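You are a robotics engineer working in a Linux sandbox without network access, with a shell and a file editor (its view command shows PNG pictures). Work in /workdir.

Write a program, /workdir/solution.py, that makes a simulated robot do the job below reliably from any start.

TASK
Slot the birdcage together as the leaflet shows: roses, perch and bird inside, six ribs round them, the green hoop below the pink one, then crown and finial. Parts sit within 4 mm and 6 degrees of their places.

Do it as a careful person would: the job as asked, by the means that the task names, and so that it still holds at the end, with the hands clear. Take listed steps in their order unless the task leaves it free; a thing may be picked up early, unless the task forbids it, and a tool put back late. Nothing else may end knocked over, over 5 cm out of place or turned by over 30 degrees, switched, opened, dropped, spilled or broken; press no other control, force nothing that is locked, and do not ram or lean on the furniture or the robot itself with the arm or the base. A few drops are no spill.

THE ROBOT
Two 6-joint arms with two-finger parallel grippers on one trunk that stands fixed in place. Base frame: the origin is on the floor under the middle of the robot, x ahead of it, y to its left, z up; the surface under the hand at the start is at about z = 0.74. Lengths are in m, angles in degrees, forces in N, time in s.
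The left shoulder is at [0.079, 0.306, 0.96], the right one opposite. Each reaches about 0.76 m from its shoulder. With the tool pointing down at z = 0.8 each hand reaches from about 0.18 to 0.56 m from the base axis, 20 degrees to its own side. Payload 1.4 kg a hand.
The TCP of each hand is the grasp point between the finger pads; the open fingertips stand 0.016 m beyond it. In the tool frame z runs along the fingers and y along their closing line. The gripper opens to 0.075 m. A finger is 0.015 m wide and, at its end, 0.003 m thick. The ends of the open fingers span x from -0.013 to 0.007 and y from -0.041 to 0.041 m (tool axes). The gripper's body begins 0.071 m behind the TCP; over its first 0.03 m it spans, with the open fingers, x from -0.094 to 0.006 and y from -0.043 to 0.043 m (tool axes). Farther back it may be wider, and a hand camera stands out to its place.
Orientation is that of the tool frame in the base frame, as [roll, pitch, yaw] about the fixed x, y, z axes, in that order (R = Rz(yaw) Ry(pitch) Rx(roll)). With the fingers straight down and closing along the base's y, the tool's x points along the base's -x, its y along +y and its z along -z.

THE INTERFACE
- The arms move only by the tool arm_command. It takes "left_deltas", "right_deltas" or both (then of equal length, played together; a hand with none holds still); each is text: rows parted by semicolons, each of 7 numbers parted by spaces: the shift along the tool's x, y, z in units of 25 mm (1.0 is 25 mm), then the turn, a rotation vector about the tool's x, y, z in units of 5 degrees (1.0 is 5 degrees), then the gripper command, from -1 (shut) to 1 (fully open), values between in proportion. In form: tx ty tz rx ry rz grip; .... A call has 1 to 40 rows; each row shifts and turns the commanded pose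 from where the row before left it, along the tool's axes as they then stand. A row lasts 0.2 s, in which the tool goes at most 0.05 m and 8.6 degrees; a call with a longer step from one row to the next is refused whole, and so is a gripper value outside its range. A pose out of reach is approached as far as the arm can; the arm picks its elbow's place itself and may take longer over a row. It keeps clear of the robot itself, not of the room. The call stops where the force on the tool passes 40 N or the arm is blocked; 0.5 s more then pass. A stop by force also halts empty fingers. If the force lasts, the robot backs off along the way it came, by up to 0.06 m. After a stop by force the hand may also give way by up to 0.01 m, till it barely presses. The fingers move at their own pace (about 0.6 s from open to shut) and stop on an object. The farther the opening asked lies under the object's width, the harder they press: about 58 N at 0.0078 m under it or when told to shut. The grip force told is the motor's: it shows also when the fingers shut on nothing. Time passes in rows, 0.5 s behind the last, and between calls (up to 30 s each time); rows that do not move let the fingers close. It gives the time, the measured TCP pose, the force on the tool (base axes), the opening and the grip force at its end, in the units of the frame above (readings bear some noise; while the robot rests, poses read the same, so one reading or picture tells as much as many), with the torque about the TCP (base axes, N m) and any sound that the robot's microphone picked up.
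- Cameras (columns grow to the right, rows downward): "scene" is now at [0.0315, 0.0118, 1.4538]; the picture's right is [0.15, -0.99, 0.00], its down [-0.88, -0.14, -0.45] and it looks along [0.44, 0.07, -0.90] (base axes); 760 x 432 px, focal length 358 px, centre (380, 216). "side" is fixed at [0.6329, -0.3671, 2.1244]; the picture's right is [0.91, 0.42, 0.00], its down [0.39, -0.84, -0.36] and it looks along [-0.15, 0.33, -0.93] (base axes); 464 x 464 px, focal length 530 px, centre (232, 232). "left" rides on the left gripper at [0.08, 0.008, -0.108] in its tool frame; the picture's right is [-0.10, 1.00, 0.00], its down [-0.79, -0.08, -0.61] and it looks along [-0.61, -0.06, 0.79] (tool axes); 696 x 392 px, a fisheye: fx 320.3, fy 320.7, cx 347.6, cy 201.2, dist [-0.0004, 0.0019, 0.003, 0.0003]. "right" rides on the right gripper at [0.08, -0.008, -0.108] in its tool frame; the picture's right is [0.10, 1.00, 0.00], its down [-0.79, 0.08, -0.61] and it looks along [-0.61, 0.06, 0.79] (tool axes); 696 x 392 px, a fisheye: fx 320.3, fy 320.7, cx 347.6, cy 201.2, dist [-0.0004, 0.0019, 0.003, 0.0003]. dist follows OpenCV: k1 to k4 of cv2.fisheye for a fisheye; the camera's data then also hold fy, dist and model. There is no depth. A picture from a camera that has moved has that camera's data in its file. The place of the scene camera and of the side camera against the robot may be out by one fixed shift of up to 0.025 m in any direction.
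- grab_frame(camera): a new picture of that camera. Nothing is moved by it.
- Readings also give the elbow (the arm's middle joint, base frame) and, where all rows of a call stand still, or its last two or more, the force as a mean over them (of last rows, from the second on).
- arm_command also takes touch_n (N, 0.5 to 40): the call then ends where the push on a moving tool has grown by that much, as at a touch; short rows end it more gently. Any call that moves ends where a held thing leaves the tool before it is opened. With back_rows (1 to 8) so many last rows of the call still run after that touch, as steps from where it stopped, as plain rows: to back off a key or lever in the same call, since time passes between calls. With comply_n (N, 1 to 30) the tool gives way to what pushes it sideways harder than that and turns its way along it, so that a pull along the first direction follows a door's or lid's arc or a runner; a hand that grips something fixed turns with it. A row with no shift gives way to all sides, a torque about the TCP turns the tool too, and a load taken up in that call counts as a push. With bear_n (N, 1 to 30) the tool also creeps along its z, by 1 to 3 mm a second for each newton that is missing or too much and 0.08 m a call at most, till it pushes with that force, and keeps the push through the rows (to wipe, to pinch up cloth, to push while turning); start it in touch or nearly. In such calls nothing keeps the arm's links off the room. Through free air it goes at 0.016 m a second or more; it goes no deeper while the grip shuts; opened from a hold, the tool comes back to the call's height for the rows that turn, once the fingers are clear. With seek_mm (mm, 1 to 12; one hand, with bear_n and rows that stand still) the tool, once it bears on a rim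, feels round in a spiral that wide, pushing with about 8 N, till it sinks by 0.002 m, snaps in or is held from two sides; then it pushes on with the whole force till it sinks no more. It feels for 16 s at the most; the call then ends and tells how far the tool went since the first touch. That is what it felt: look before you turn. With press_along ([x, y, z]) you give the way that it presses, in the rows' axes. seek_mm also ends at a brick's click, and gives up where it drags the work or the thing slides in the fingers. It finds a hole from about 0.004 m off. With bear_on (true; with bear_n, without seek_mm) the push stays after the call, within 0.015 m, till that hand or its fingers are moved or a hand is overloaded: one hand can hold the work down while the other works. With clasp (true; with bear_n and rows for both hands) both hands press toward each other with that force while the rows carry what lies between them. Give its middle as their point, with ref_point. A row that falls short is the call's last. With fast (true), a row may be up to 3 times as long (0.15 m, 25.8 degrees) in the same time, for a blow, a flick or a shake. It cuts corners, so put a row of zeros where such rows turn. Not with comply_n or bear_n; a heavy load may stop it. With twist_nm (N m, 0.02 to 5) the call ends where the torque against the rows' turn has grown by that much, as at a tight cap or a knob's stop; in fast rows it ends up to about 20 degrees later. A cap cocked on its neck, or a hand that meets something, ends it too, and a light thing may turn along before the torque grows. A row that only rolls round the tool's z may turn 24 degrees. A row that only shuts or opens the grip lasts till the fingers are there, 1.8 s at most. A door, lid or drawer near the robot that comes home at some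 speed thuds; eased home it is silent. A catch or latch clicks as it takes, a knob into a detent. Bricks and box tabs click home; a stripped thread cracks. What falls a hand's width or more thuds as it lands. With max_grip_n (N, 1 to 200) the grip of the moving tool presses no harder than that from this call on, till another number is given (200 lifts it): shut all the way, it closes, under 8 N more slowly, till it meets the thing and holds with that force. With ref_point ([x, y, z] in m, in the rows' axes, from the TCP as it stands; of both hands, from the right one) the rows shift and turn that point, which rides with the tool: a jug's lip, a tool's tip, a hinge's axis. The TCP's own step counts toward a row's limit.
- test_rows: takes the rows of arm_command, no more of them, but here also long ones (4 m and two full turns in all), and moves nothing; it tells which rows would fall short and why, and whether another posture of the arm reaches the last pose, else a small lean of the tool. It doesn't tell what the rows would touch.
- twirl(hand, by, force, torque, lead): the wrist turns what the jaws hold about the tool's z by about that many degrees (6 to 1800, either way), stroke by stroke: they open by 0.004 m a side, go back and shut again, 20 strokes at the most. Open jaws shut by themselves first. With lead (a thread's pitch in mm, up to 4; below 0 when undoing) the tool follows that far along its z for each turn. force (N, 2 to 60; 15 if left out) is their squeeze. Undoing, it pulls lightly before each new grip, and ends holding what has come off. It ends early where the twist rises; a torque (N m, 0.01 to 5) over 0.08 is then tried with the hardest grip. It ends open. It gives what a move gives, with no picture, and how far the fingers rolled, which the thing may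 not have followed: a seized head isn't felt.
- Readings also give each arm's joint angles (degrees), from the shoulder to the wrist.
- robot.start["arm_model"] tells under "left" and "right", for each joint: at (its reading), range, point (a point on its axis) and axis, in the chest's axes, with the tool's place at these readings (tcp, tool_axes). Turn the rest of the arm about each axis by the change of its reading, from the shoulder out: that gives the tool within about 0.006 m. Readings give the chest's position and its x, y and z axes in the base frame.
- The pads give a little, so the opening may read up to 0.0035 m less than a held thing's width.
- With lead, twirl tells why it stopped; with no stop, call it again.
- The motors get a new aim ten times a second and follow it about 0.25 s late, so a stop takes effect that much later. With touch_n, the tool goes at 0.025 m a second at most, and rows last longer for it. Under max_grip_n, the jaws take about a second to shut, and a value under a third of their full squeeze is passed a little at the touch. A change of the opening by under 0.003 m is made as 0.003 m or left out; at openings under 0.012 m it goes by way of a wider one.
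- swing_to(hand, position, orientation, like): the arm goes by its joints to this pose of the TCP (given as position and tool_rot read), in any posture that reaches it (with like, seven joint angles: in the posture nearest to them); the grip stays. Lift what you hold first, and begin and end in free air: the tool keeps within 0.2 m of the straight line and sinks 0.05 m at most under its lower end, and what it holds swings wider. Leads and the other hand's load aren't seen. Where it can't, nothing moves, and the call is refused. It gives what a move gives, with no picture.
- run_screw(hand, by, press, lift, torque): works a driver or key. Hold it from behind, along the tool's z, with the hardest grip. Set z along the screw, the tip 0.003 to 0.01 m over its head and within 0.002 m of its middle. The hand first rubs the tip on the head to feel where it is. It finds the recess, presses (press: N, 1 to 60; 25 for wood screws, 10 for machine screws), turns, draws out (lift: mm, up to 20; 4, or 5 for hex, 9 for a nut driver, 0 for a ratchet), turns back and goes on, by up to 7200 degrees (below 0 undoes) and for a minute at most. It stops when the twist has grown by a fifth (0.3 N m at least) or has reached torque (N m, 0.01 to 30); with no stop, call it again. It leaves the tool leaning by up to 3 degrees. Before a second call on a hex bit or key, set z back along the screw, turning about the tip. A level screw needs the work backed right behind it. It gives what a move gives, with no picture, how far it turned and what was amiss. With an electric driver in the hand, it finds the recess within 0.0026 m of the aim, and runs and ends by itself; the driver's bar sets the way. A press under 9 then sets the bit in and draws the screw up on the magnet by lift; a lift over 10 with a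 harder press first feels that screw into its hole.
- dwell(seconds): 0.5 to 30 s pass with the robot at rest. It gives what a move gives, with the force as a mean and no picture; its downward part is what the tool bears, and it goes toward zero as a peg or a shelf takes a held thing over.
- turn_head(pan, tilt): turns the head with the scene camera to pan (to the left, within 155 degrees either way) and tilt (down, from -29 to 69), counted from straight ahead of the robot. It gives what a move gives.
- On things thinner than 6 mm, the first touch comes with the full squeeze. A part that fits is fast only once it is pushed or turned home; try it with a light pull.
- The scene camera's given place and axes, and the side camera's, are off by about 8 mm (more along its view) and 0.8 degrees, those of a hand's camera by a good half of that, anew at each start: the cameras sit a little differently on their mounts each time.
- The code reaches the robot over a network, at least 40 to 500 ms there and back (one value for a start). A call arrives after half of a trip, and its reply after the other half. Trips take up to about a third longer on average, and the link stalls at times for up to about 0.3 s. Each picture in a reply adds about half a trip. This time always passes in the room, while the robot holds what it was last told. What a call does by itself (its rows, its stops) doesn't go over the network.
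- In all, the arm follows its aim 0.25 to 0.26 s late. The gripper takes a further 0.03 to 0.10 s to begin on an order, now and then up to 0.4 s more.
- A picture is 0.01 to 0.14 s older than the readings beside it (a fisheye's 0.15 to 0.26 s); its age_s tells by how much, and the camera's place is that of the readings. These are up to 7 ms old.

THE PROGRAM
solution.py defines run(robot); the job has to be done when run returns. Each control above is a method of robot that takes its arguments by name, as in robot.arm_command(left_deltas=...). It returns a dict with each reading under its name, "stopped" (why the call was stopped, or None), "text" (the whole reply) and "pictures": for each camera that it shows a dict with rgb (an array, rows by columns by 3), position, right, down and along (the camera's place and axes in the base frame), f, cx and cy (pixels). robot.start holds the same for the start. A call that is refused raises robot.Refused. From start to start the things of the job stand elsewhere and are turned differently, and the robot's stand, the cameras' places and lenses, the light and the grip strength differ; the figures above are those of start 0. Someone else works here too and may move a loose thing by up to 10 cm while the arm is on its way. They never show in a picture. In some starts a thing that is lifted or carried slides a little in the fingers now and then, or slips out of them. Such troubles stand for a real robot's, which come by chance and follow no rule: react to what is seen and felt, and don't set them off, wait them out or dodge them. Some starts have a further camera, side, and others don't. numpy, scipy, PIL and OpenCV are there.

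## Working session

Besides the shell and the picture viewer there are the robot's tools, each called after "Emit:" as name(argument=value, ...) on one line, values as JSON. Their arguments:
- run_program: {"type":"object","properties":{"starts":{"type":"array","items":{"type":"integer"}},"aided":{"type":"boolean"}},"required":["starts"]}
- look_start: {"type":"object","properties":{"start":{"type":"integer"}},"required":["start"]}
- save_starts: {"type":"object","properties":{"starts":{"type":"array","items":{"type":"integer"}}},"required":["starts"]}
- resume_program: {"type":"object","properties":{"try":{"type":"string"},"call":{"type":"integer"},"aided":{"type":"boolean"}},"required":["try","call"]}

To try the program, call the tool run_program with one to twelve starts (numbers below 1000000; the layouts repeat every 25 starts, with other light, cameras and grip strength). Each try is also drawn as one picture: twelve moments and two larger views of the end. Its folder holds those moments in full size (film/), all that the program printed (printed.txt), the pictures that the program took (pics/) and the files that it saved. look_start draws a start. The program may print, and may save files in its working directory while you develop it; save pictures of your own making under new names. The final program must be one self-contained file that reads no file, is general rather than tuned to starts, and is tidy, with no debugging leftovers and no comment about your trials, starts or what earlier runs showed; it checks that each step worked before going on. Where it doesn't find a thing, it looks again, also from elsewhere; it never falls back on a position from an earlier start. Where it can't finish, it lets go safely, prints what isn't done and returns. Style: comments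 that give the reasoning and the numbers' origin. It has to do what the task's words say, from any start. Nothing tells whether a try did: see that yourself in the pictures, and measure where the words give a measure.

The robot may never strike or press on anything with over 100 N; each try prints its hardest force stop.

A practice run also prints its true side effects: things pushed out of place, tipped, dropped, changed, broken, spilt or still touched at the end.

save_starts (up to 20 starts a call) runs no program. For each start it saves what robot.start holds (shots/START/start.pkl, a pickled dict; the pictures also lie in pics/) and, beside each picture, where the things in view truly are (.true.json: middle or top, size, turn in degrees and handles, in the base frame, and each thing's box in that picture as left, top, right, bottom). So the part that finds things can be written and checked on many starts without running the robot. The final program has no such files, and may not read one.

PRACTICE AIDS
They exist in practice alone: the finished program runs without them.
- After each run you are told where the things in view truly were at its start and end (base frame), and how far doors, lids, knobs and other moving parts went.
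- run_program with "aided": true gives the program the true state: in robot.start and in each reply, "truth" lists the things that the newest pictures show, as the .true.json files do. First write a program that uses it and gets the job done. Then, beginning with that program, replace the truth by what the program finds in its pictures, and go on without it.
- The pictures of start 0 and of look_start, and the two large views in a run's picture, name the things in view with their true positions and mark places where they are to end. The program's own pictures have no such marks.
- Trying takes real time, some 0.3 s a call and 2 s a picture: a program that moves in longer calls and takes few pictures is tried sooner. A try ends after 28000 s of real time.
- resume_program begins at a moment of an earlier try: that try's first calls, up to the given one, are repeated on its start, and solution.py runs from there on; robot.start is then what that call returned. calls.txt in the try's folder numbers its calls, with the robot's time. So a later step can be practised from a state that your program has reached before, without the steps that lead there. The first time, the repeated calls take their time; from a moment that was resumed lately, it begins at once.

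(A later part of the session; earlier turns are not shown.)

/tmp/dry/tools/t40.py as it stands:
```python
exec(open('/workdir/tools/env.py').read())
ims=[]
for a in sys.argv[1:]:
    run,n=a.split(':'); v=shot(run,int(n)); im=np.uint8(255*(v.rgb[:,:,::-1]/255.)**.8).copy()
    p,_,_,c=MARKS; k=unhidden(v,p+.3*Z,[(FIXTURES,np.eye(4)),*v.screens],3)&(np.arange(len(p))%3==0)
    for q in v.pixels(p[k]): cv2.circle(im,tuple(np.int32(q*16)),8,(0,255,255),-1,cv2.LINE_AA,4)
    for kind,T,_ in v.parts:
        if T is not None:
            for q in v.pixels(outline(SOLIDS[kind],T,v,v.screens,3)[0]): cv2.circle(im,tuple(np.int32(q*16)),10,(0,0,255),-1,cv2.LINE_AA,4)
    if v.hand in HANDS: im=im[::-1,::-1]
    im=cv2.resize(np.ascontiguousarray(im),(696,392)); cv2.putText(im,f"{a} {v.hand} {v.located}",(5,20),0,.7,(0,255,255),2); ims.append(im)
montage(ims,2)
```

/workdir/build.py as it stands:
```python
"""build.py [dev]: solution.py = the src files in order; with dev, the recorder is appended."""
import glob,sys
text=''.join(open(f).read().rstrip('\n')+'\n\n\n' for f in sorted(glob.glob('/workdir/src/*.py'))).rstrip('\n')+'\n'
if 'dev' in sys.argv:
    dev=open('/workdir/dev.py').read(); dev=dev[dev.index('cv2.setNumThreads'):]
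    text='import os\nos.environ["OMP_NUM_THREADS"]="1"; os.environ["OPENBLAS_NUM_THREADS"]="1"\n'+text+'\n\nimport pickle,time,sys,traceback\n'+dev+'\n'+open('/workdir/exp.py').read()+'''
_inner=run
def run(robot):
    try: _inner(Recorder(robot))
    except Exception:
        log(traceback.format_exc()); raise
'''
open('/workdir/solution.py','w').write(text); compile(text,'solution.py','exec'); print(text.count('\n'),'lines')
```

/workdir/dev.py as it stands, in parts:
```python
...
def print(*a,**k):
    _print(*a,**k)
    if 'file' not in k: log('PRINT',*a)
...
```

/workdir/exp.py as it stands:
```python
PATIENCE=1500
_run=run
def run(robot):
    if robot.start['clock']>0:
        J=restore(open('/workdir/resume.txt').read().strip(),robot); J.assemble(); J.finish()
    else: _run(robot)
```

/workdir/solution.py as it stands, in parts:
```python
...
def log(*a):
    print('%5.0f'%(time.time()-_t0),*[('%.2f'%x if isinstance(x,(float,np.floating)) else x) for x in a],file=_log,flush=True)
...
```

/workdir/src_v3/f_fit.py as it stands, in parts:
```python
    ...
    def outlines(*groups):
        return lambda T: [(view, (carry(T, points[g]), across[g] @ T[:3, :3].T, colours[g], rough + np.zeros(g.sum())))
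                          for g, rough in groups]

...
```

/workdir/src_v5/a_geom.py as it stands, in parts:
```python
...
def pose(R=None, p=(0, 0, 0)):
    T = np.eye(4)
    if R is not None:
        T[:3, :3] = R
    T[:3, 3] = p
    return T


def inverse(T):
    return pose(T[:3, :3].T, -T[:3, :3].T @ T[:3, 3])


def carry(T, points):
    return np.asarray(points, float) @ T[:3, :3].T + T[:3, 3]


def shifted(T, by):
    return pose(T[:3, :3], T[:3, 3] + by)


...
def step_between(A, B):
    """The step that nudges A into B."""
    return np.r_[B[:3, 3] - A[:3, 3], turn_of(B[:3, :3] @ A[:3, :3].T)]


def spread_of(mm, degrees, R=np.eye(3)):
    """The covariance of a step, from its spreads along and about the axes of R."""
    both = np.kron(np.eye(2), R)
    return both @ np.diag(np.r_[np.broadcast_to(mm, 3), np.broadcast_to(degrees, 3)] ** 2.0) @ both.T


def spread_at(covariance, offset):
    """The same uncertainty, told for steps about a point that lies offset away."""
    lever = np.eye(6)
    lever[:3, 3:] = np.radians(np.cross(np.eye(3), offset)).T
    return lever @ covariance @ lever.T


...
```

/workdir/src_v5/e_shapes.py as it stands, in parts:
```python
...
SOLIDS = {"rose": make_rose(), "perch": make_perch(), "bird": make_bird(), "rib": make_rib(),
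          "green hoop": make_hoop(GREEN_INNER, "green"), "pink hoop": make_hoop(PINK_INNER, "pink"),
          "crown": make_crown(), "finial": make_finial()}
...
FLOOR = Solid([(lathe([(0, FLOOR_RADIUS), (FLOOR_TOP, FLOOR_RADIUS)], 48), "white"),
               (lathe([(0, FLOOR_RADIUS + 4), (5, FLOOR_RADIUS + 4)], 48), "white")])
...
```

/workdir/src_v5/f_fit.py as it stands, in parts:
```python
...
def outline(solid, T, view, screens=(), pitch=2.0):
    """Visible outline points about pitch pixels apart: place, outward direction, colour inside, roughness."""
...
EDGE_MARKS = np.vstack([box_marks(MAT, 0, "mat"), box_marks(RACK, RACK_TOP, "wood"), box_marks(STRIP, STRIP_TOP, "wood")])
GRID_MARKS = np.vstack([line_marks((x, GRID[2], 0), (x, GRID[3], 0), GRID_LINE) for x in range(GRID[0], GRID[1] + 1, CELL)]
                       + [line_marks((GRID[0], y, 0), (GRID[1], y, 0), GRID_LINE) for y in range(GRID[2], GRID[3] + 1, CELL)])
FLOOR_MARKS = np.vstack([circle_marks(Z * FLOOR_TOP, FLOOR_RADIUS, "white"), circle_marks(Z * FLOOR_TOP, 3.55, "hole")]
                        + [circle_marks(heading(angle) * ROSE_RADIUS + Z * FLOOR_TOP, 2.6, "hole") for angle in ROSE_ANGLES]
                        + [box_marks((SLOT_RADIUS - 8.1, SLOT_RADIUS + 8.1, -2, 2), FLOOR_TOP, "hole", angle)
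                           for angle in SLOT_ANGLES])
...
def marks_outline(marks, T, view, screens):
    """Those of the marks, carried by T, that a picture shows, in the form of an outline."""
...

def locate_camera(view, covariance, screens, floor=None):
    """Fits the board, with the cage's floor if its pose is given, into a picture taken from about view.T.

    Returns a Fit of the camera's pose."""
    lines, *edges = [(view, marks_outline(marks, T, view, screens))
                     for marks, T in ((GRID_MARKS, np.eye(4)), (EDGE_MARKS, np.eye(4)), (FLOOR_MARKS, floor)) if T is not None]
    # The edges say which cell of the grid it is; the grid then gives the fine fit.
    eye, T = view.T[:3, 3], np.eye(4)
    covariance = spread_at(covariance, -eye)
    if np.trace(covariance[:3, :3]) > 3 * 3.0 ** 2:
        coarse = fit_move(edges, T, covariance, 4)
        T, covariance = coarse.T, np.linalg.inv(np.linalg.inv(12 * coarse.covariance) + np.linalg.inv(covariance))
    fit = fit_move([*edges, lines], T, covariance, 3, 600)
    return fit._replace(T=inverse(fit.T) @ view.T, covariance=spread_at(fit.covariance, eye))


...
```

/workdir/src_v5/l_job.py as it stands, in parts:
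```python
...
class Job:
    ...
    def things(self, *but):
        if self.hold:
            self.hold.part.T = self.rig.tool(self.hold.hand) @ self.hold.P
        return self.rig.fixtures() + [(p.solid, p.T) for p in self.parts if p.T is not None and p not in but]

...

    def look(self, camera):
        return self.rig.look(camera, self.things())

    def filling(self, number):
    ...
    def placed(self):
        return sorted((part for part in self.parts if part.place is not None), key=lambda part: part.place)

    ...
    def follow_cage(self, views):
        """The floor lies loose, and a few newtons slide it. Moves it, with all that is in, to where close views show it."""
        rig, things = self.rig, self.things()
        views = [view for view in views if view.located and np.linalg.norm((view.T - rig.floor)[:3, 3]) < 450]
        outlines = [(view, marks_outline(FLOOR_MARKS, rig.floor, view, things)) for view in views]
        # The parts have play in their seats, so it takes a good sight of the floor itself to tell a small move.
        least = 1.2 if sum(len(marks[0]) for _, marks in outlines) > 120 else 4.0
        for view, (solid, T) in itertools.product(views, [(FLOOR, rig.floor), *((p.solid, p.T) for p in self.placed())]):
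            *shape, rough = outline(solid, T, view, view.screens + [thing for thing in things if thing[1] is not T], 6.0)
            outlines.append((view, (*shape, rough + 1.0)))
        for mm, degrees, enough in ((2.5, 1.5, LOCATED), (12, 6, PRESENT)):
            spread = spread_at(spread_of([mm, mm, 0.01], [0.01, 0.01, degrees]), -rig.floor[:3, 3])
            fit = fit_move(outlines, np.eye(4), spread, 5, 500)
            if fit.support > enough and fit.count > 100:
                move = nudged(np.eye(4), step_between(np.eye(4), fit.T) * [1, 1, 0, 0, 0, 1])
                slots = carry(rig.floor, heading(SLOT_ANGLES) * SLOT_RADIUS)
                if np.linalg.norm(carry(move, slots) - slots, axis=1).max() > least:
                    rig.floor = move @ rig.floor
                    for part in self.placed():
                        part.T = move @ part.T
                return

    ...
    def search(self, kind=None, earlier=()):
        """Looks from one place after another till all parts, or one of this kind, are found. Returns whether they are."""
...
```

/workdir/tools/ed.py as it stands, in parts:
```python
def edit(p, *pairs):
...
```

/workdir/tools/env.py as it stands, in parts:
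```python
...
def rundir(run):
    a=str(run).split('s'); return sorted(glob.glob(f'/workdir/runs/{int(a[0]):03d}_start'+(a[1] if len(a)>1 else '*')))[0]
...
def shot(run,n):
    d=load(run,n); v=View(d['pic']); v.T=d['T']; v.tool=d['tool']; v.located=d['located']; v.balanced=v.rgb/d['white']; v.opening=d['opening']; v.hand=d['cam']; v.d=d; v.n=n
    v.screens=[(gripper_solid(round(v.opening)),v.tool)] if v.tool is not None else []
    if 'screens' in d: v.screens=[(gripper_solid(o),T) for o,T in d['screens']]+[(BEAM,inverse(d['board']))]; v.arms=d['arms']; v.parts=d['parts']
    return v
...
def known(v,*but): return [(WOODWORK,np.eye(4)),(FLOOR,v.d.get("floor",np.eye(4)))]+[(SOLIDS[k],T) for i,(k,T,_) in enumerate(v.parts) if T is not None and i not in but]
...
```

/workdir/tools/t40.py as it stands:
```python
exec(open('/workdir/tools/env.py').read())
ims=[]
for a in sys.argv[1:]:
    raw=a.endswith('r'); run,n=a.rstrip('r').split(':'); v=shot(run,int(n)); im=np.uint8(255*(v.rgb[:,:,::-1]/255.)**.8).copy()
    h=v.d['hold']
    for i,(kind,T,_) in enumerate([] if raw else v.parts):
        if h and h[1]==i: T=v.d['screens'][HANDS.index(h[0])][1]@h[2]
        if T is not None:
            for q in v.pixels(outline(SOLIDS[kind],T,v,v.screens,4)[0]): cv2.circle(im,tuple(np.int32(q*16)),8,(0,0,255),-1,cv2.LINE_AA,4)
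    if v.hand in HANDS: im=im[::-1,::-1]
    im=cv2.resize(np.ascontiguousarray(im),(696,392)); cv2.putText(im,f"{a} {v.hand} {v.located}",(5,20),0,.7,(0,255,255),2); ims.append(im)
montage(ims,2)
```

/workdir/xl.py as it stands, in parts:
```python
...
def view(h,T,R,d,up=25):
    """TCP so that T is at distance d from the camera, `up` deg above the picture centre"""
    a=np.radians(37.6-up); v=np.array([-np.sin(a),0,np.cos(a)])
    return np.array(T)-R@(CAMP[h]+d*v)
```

View /workdir/v/a.png

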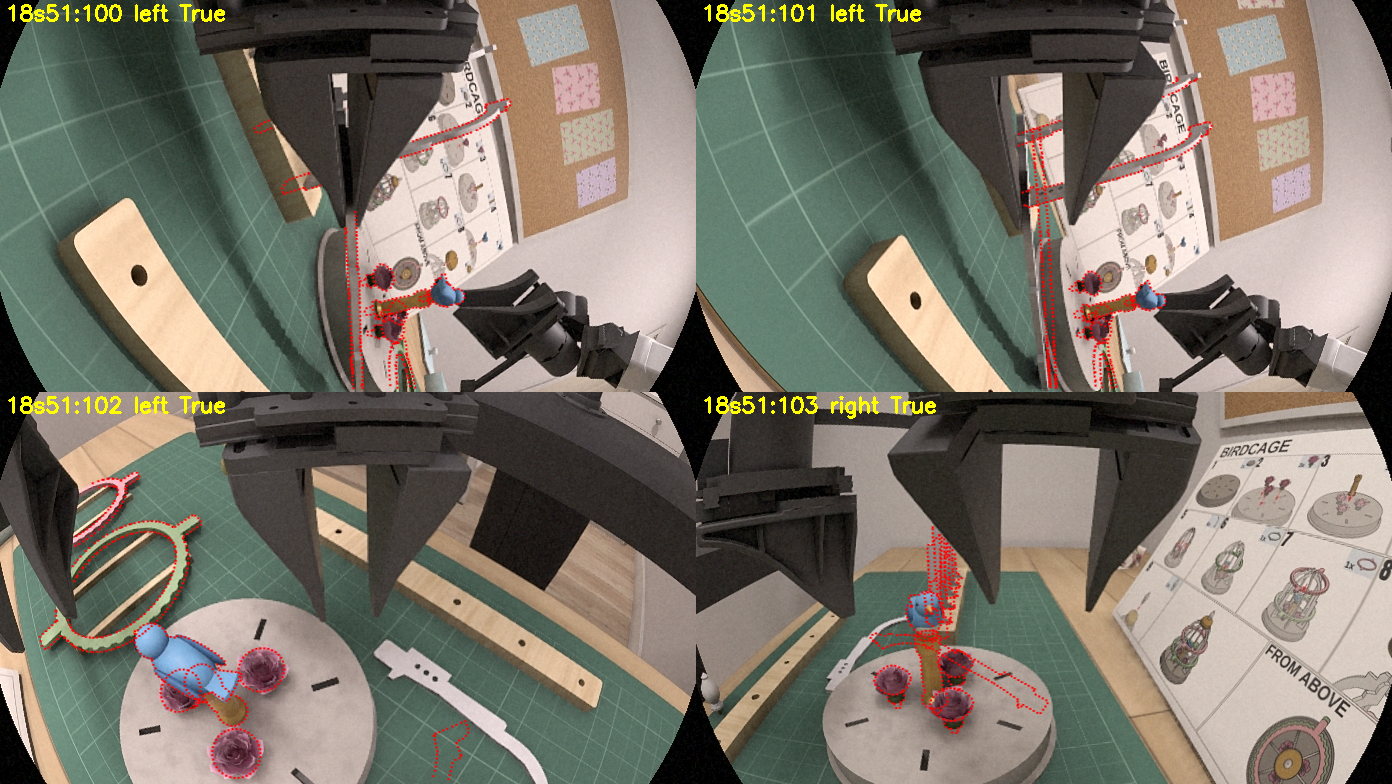

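```bash
cd /workdir && cat tools/ed.py && cat > /tmp/e1.py <<'EOF'
exec(open('/workdir/tools/ed.py').read())
edit('src/f_fit.py',
('''def locate_camera(view, covariance, screens, floor=None):
    """Fits the board, with the cage's floor if its pose is given, into a picture taken from about view.T.

    Returns a Fit of the camera's pose."""
    lines, *edges = [(view, marks_outline(marks, T, view, screens))
                     for marks, T in ((GRID_MARKS, np.eye(4)), (EDGE_MARKS, np.eye(4)), (FLOOR_MARKS, floor)) if T is not None]
''','''def landmark_outline(solid, T, view, things):
    """The outline of a thing that has some play where it stands, and so counts for less than the board's marks."""
    *shape, rough = outline(solid, T, view, view.screens + [thing for thing in things if thing[1] is not T], 6.0)
    return (*shape, rough + 1.0)


def locate_camera(view, covariance, screens, floor=None, landmarks=()):
    """Fits the board into a picture taken from about view.T, with the cage's floor if its pose is given, and with
    any landmarks, which are (solid, pose) pairs. Returns a Fit of the camera's pose."""
    lines, *edges = [(view, marks_outline(marks, T, view, screens))
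                     for marks, T in ((GRID_MARKS, np.eye(4)), (EDGE_MARKS, np.eye(4)), (FLOOR_MARKS, floor)) if T is not None]
    edges += [(view, landmark_outline(solid, T, view, screens)) for solid, T in landmarks]
'''))
edit('src/l_job.py',
('''        for view, (solid, T) in itertools.product(views, [(FLOOR, rig.floor), *((p.solid, p.T) for p in self.placed())]):
            *shape, rough = outline(solid, T, view, view.screens + [thing for thing in things if thing[1] is not T], 6.0)
            outlines.append((view, (*shape, rough + 1.0)))
''','''        outlines += [(view, landmark_outline(solid, T, view, things)) for view in views for solid, T in self.cage()]
'''),
('''    def look(self, camera):
        return self.rig.look(camera, self.things())
''','''    def cage(self):
        return [(FLOOR, self.rig.floor)] + [(part.solid, part.T) for part in self.placed()]

    def look(self, camera):
        return self.rig.look(camera, self.things(), self.cage())
'''))
EOF
python /tmp/e1.py; cat > tools/t66.py <<'EOF'
# localisation by the cage, on shots that were not located (or all with -a)
exec(open('/workdir/tools/env.py').read())
import re
for run_ in sys.argv[1:]:
    for l in open(rundir(run_)+'/log.txt'):
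        m=re.search(r'shot (\d+) ([lr]) NOT LOC',l)
        if not m: continue
        v=shot(run_,int(m[1])); d=v.d; things=known(v); cage=[things[1]]+[(SOLIDS[k],T) for k,T,pl in v.parts if pl is not None]
        cov=2*spread_of(1.5,.3)+spread_of(2,.3); T0=v.T; t=time.time()
        a=locate_camera(v,cov,things,things[1][1]); b=locate_camera(v,cov,things,things[1][1],cage); t=time.time()-t
        out=[]
        for off in ([8,0,0],[0,8,0],[0,0,8]):
            v.T=shifted(T0,np.array(off)); c=locate_camera(v,cov,things,things[1][1],cage); out.append('%.2f/%.1f'%(c.support,np.linalg.norm(step_between(b.T,c.T)[:3])))
        v.T=T0; aim=np.array([0,0,d['parts'][d['hold'][1]][1][2,3]]) if d['hold'] else np.zeros(3)
        print(run_,m[1],m[2],len(cage),'mat %.2f n%d | cage %.2f n%d'%(a.support,a.count,b.support,b.count),'at work',(carry(b.T@inverse(T0),aim)-aim).round(1),'sd',np.sqrt(np.diag(spread_at(b.covariance,aim-b.T[:3,3]))[:3]).round(1),*out,'%.1fs'%t)
EOF
export OMP_NUM_THREADS=1 OPENBLAS_NUM_THREADS=1; python tools/t66.py 18s60 18s79 17s41 18s65 & python tools/t66.py 18s62 | awk 'NR<8||NR%3==0' > /tmp/o2; wait; cat /tmp/o2
```

```text
def edit(p, *pairs):
    p='/workdir/'+p; s=open(p).read()
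    for old,new in pairs:
        if isinstance(old,tuple):
            a=s.index(old[0]); b=s.index(old[1],a) if old[1] else len(s); s=s[:a]+new+s[b:]
        else:
            assert s.count(old)==1,(p,old,s.count(old)); s=s.replace(old,new)
    open(p,'w').write(s)
18s60 79 l 6 mat 0.76 n55 | cage 0.85 n111 at work [-4.5  1.3 -2.1] sd [0.7 1.9 0.6] 0.44/11.5 0.83/2.8 0.57/9.9 0.4s
18s60 80 l 6 mat 0.00 n0 | cage 0.00 n0 at work [ 0. -0. -0.] sd [2.9 2.9 2.8] 0.00/8.0 0.00/8.0 0.00/8.0 0.1s
18s60 81 l 6 mat 0.00 n0 | cage 0.95 n78 at work [-5.6  3.1  0.9] sd [1.8 0.8 0.5] 0.76/8.0 0.94/0.7 0.96/4.1 0.2s
18s60 83 l 6 mat 1.00 n12 | cage 0.87 n114 at work [0.2 0.2 0.5] sd [1.4 0.8 0.4] 0.88/1.1 0.88/0.3 0.90/0.7 0.3s
18s60 85 l 6 mat 0.00 n0 | cage 0.86 n107 at work [-0.9 -0.3  0.2] sd [1.4 0.8 0.4] 0.86/1.4 0.84/0.6 0.89/0.2 0.3s
18s60 87 l 6 mat 0.00 n0 | cage 0.87 n111 at work [-0.5 -0.8 -0.3] sd [1.4 0.8 0.4] 0.87/0.9 0.85/0.6 0.90/0.4 0.3s
18s60 89 l 6 mat 0.00 n0 | cage 0.81 n153 at work [-1.1 -1.1 -0.3] sd [1.3 0.7 0.5] 0.77/1.8 0.76/0.8 0.82/0.4 0.2s
18s60 91 l 6 mat 0.00 n0 | cage 0.89 n102 at work [-0.6 -0.3  0.7] sd [1.8 1.  0.5] 0.88/2.0 0.88/1.0 0.81/0.5 0.3s
18s60 242 l 15 mat 0.00 n0 | cage 0.58 n166 at work [-0.6  1.  -3.1] sd [0.7 1.7 0.6] 0.55/0.9 0.58/2.8 0.22/14.0 0.5s
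18s60 243 r 15 mat 0.00 n0 | cage 0.74 n150 at work [-0.5  1.3  0.3] sd [1.8 0.9 0.8] 0.75/2.6 0.73/1.7 0.76/1.9 0.6s
18s60 244 l 15 mat 0.00 n0 | cage 0.55 n211 at work [-0.2  0.6 -2.8] sd [0.6 1.6 0.7] 0.51/0.6 0.54/2.3 0.58/0.9 0.5s
18s60 245 r 15 mat 0.00 n0 | cage 0.76 n147 at work [-0.5  0.9  0.5] sd [1.8 0.9 0.8] 0.77/2.7 0.72/2.1 0.75/2.0 0.5s
18s60 246 l 15 mat 0.00 n0 | cage 0.50 n284 at work [-1.8 -1.1 -2.1] sd [0.5 1.3 0.7] 0.46/0.3 0.48/1.3 0.51/0.9 0.5s
18s60 247 r 15 mat 0.00 n0 | cage 0.71 n140 at work [0.5 2.3 0.2] sd [1.8 0.9 0.8] 0.70/3.2 0.69/2.1 0.70/3.2 0.5s
18s60 248 l 15 mat 0.00 n0 | cage 0.50 n279 at work [-1.9 -1.3 -2.4] sd [0.5 1.3 0.7] 0.47/0.4 0.49/1.9 0.51/1.0 0.5s
18s60 249 r 15 mat 0.00 n0 | cage 0.73 n140 at work [0.6 2.5 0.1] sd [1.8 0.9 0.8] 0.73/3.1 0.70/2.2 0.70/3.1 0.5s
18s60 250 l 15 mat 0.00 n0 | cage 0.53 n265 at work [ 0.5 -0.  -2.8] sd [0.5 1.2 0.7] 0.50/0.4 0.52/2.1 0.54/0.8 0.5s
18s60 251 r 15 mat 0.00 n0 | cage 0.70 n140 at work [0.8 1.1 0.3] sd [1.8 0.9 0.8] 0.71/3.0 0.70/2.4 0.71/2.7 0.5s
18s60 252 l 15 mat 0.00 n0 | cage 0.52 n226 at work [-2.1  0.6 -2.8] sd [1.2 1.8 0.7] 0.51/1.2 0.52/3.3 0.53/1.2 0.4s
18s60 253 r 15 mat 0.97 n20 | cage 0.74 n159 at work [ 1.6  2.3 -0. ] sd [1.8 0.9 0.8] 0.73/3.0 0.72/1.4 0.71/2.0 0.4s
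18s60 259 l 15 mat 0.13 n566 | cage 0.13 n1023 at work [-2.5 -1.1 -2.5] sd [0.3 0.6 0.7] 0.13/15.8 0.13/15.8 0.12/14.8 0.9s
18s79 71 l 6 mat 0.94 n51 | cage 0.94 n102 at work [-0.8 -0.7 -0.6] sd [0.7 2.1 0.6] 0.57/8.4 0.87/6.7 0.80/0.9 0.3s
18s79 72 l 6 mat 0.00 n0 | cage 0.97 n68 at work [-1.  -0.2 -0.3] sd [1.9 0.9 0.5] 0.89/5.1 0.98/1.0 0.98/0.4 0.2s
18s79 74 l 6 mat 1.00 n12 | cage 0.92 n103 at work [-1.  -0.7 -1. ] sd [1.5 0.8 0.4] 0.94/1.1 0.89/0.4 0.21/7.4 0.3s
18s79 76 l 6 mat 0.95 n15 | cage 0.85 n154 at work [ 0.1  0.3 -0.7] sd [1.2 0.7 0.5] 0.85/0.6 0.85/0.3 0.84/0.3 0.4s
18s79 78 l 6 mat 1.00 n12 | cage 0.86 n110 at work [-0.9  0.3 -1. ] sd [1.4 1.  0.5] 0.84/2.3 0.87/0.9 0.85/0.5 0.4s
18s79 109 r 8 mat 0.80 n77 | cage 0.67 n192 at work [ 0.1 -1.7 -0.8] sd [0.9 1.1 0.6] 0.65/0.6 0.62/2.3 0.63/1.2 0.4s
18s79 195 l 15 mat 0.88 n66 | cage 0.85 n170 at work [-0.1 -0.4 -0.7] sd [0.6 1.8 0.8] 0.82/0.4 0.86/2.7 0.83/1.0 0.6s
18s79 197 l 15 mat 0.81 n69 | cage 0.83 n169 at work [-0.3 -0.3 -1.2] sd [0.6 1.9 0.8] 0.83/0.4 0.87/2.8 0.83/1.3 0.6s
18s79 199 l 15 mat 0.80 n69 | cage 0.77 n167 at work [-5.3 -1.3 -1. ] sd [0.6 1.9 0.8] 0.67/3.3 0.81/3.0 0.72/2.4 0.6s
18s79 201 l 15 mat 0.88 n66 | cage 0.83 n170 at work [ 0.3 -0.  -0.7] sd [0.5 1.9 0.8] 0.80/0.6 0.86/3.0 0.82/0.9 0.6s
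18s79 203 l 15 mat 0.85 n65 | cage 0.84 n168 at work [ 1.7  0.5 -1.1] sd [0.7 1.9 0.8] 0.83/0.3 0.87/3.0 0.81/1.2 0.6s
17s41 70 r 6 mat 0.00 n0 | cage 0.00 n0 at work [-0.  0.  0.] sd [3.  3.  2.9] 0.77/6.7 0.00/8.0 0.00/8.0 0.1s
17s41 72 r 6 mat 0.94 n16 | cage 0.94 n16 at work [0.3 0.  0.5] sd [2.3 2.6 2.2] 0.76/6.2 0.87/7.7 0.00/7.7 0.1s
17s41 74 r 6 mat 0.91 n27 | cage 0.94 n39 at work [ 0.1 -0.4  1. ] sd [2.1 1.5 1.1] 0.88/5.5 0.69/7.7 0.92/5.4 0.2s
17s41 76 r 6 mat 0.73 n29 | cage 0.79 n37 at work [ 0.5 -0.5  0.1] sd [1.9 1.8 1.2] 0.68/6.1 0.58/9.3 0.73/5.9 0.2s
17s41 194 r 15 mat 0.00 n0 | cage 0.64 n143 at work [ 1.2 -0.3  0.8] sd [1.  1.7 0.5] 0.63/1.1 0.63/1.9 0.72/0.5 0.5s
17s41 196 r 15 mat 0.00 n0 | cage 0.61 n184 at work [ 0.  -0.7  0.1] sd [0.9 1.6 0.5] 0.60/1.4 0.58/2.0 0.61/1.1 0.4s
17s41 198 r 15 mat 0.00 n0 | cage 0.53 n252 at work [ 0.7 -1.7  0.8] sd [0.7 1.3 0.5] 0.51/4.1 0.54/2.1 0.56/1.4 0.5s
17s41 200 r 15 mat 0.00 n0 | cage 0.56 n243 at work [ 0.8 -2.1 -0.2] sd [0.7 1.3 0.5] 0.52/4.0 0.54/2.7 0.57/1.6 0.5s
17s41 202 r 15 mat 0.00 n0 | cage 0.58 n199 at work [-0.7 -1.8 -0.1] sd [1.3 2.  0.5] 0.58/1.1 0.57/2.4 0.61/1.6 0.4s
18s65 67 l 6 mat 0.81 n69 | cage 0.81 n69 at work [ 0.2  0.  -0.2] sd [2.7 1.6 1.3] 0.71/5.7 0.55/9.0 0.73/3.2 0.3s
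18s65 71 l 6 mat 0.80 n80 | cage 0.84 n181 at work [0.1 1.2 0.3] sd [0.6 1.1 0.4] 0.86/1.6 0.84/0.4 0.84/1.1 0.4s
18s65 98 r 7 mat 0.20 n330 | cage 0.32 n555 at work [ 0.3 -1.2 -0.2] sd [0.2 0.6 0.2] 0.32/0.0 0.32/0.1 0.31/0.1 0.7s
18s62 195 l 15 mat 0.66 n78 | cage 0.79 n211 at work [ 1.   1.7 -2.2] sd [0.5 1.8 0.7] 0.81/0.4 0.81/1.8 0.78/0.7 0.6s
18s62 197 l 15 mat 0.68 n79 | cage 0.81 n226 at work [ 0.8  0.9 -0.6] sd [0.5 1.7 0.7] 0.81/0.4 0.81/1.7 0.79/0.6 0.5s
18s62 199 l 15 mat 0.70 n78 | cage 0.78 n224 at work [0.8 0.4 0.1] sd [0.5 1.7 0.7] 0.77/0.6 0.77/2.3 0.76/0.2 0.5s
18s62 201 l 15 mat 0.72 n78 | cage 0.80 n222 at work [ 1.1  1.3 -0.5] sd [0.5 1.7 0.7] 0.79/0.5 0.80/1.8 0.75/0.9 0.5s
18s62 203 l 15 mat 0.75 n78 | cage 0.82 n221 at work [ 1.   1.5 -0.5] sd [0.5 1.7 0.7] 0.79/0.4 0.81/1.8 0.81/0.6 0.5s
18s62 205 l 15 mat 0.72 n79 | cage 0.78 n223 at work [0.6 0.2 0.5] sd [0.5 1.7 0.7] 0.77/0.7 0.79/2.0 0.78/0.5 0.6s
18s62 207 l 15 mat 0.75 n75 | cage 0.80 n216 at work [ 1.1  1.6 -0.1] sd [0.5 1.7 0.7] 0.77/0.6 0.79/1.8 0.77/1.3 0.5s
18s62 211 l 15 mat 0.74 n75 | cage 0.80 n223 at work [ 1.3  1.9 -0.2] sd [0.5 1.7 0.7] 0.77/0.6 0.79/1.8 0.78/0.8 0.6s
18s62 217 l 15 mat 0.73 n78 | cage 0.71 n238 at work [ 0.4  3.7 -0.2] sd [0.5 1.7 0.7] 0.68/0.7 0.71/2.9 0.72/0.8 0.5s
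18s62 229 l 15 mat 0.80 n75 | cage 0.55 n227 at work [0.3 0.3 0.3] sd [0.6 1.8 0.7] 0.52/6.7 0.51/3.1 0.58/7.6 0.5s
18s62 296 l 15 mat 0.00 n0 | cage 0.48 n196 at work [-2.9 -2.  -1.2] sd [1.5 0.9 0.7] 0.47/2.2 0.32/6.8 0.47/1.9 0.4s
18s62 299 r 15 mat 0.82 n63 | cage 0.82 n194 at work [-1.1 -0.4  0.8] sd [0.6 1.8 0.7] 0.77/0.4 0.83/2.7 0.82/1.6 0.5s
18s62 302 l 15 mat 0.00 n0 | cage 0.51 n224 at work [-2.   0.5 -2.9] sd [1.9 1.4 0.8] 0.48/4.4 0.50/1.1 0.30/12.0 0.5s
```

```bash
cd /workdir && export OMP_NUM_THREADS=1 OPENBLAS_NUM_THREADS=1 && python tools/t40.py 18s60:259 18s65:98 18s60:242 18s60:243; grep -B6 -A8 "shot 259" runs/018_start60/log.txt | cut -c7-220 | sed 's/  */ /g'; grep -B6 -A6 "shot 98 " runs/018_start65/log.txt | cut -c7-200 | sed 's/  */ /g'
```

```text
 fetch [state 624] t=1236
 #625 arm l 2 F [0. 0. 1.] w 33.6/0N SHORT row 2 (row 2: joint 4 at its end (1 is at the shoulder); short by 0.02 m and 3.0 degrees)
PRINT Trying again, as the left hand was stopped on its way: row 2 (row 2: joint 4 at its end (1 is at the shoulder); short by 0.02 m and 3.0 degrees)
 audit [state 625] t=1244
 #626 arm l 2 F [-1. 0. 0.] w 33.6/0N 
 =watch True 25/-59/r-4 [-58. 92. 270.]
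 #627 shot 259 l NOT LOCATED 
 =watch True 12/2/r-2 [-29. -88. 223.]
 #628 shot 260 r [ 0.1 -0.2 -0. -0.1 -0. -0. ] 
 =refit rose sup 0.93 n 12 off [-0.2 1.6 -0.5] 0.80
 =refit rose sup 0.89 n 27 off [-0.5 1.8 -0.3] 1.90
 =refit rose sup 0.00 n 0 off [-0.1 2.5 -0.5] 1.20
 =refit perch sup 0.96 n 16 off [-0.1 2.2 -0.7] 0.30
 =refit bird sup 0.89 n 80 off [ 0.7 1.5 -1.6] 2.60
 =refit rib sup 0.70 n 47 off [-1. 2.1 -1.5] 1.10
 #238 arm r 3 F [-0. 0. 2.] w 13.3/51N 
 #239 arm r 3 F [-1. 0. 1.] w 13.3/50N 
 #240 shot 96 r [ 0.1 0.2 0.7 -0. -0.1 -0. ] 
 #241 shot 97 l [ 0. 0.1 -0.1 0. -0. 0. ] 
 =measure sup 0.58 dP [ 0.5 0.5 -1.4 0.1 1.1 0.4] tip [ 0. -0.2] h 2.2 lean [-0.6 0.5 -0.1]
 #242 arm r 2 {'touch_n': 20} F [1. 0. 2.] w 13.3/51N 
 #243 shot 98 r NOT LOCATED 
 #244 shot 99 l [-0. 0. -0. 0. -0. 0.] 
 =measure sup 0.28 dP [ 0.6 0. -1.1 0.1 0.6 0.1] tip [-0.4 0.5] h 0.7 lean [-0.3 0.3 0. ]
 #245 arm r 1 {'max_grip_n': 200} F [1. 0. 1.] w 32.3/0N 
 #246 arm r 4 F [ 2. 0. -0.] w 32.3/0N 
 #247 shot 100 r [-0.3 0.7 -0.9 -0. 0.1 0. ] 
 #248 shot 101 l [-0. 0. -0. 0. 0. 0.] 
```

View /workdir/v/a.png

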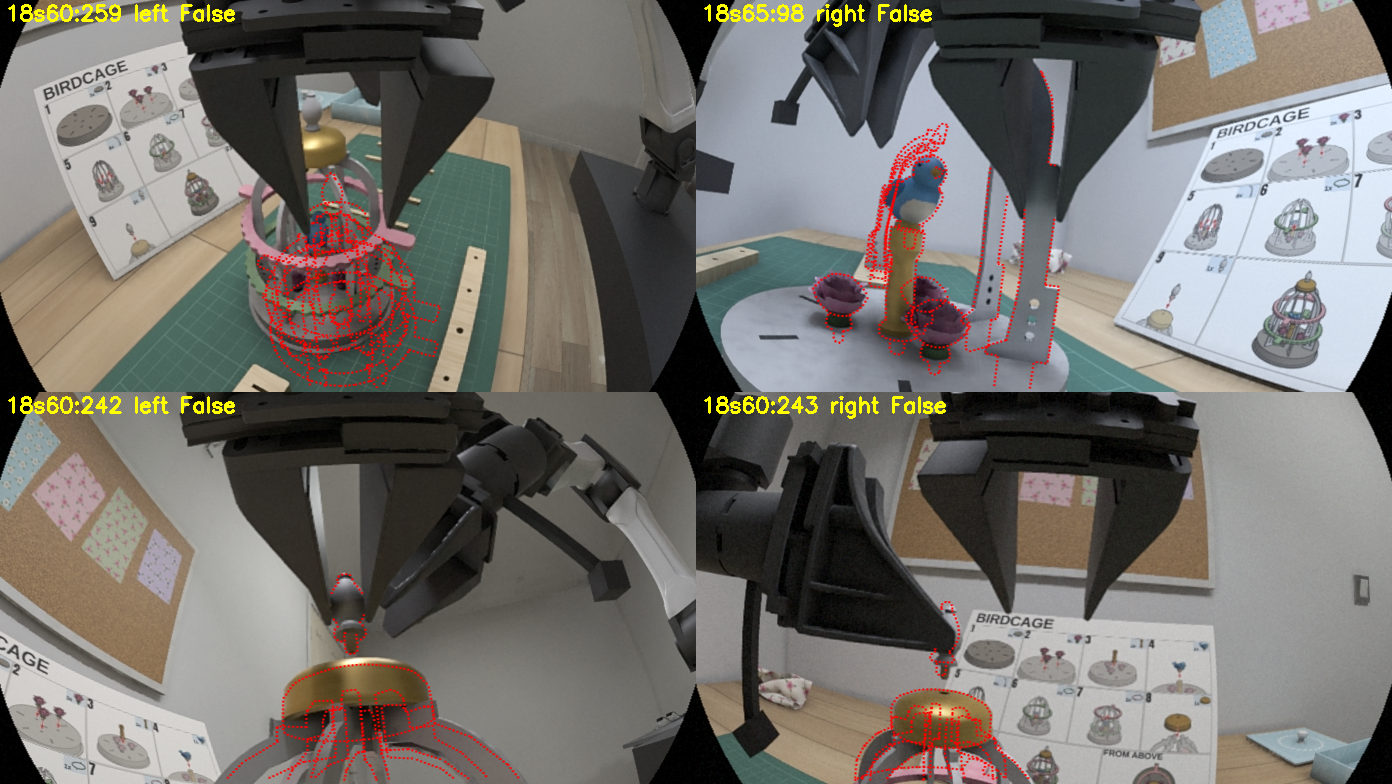

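```bash
cd /workdir && wc -l src/*.py dev.py exp.py build.py
```

```text
   100 src/a_geom.py
    70 src/b_view.py
    83 src/c_board.py
   130 src/d_arm.py
   173 src/e_shapes.py
   264 src/f_fit.py
   199 src/g_room.py
   180 src/h_rig.py
   188 src/i_grasps.py
   175 src/j_find.py
   211 src/k_plan.py
   743 src/l_job.py
   103 dev.py
     6 exp.py
    13 build.py
  2638 total
```

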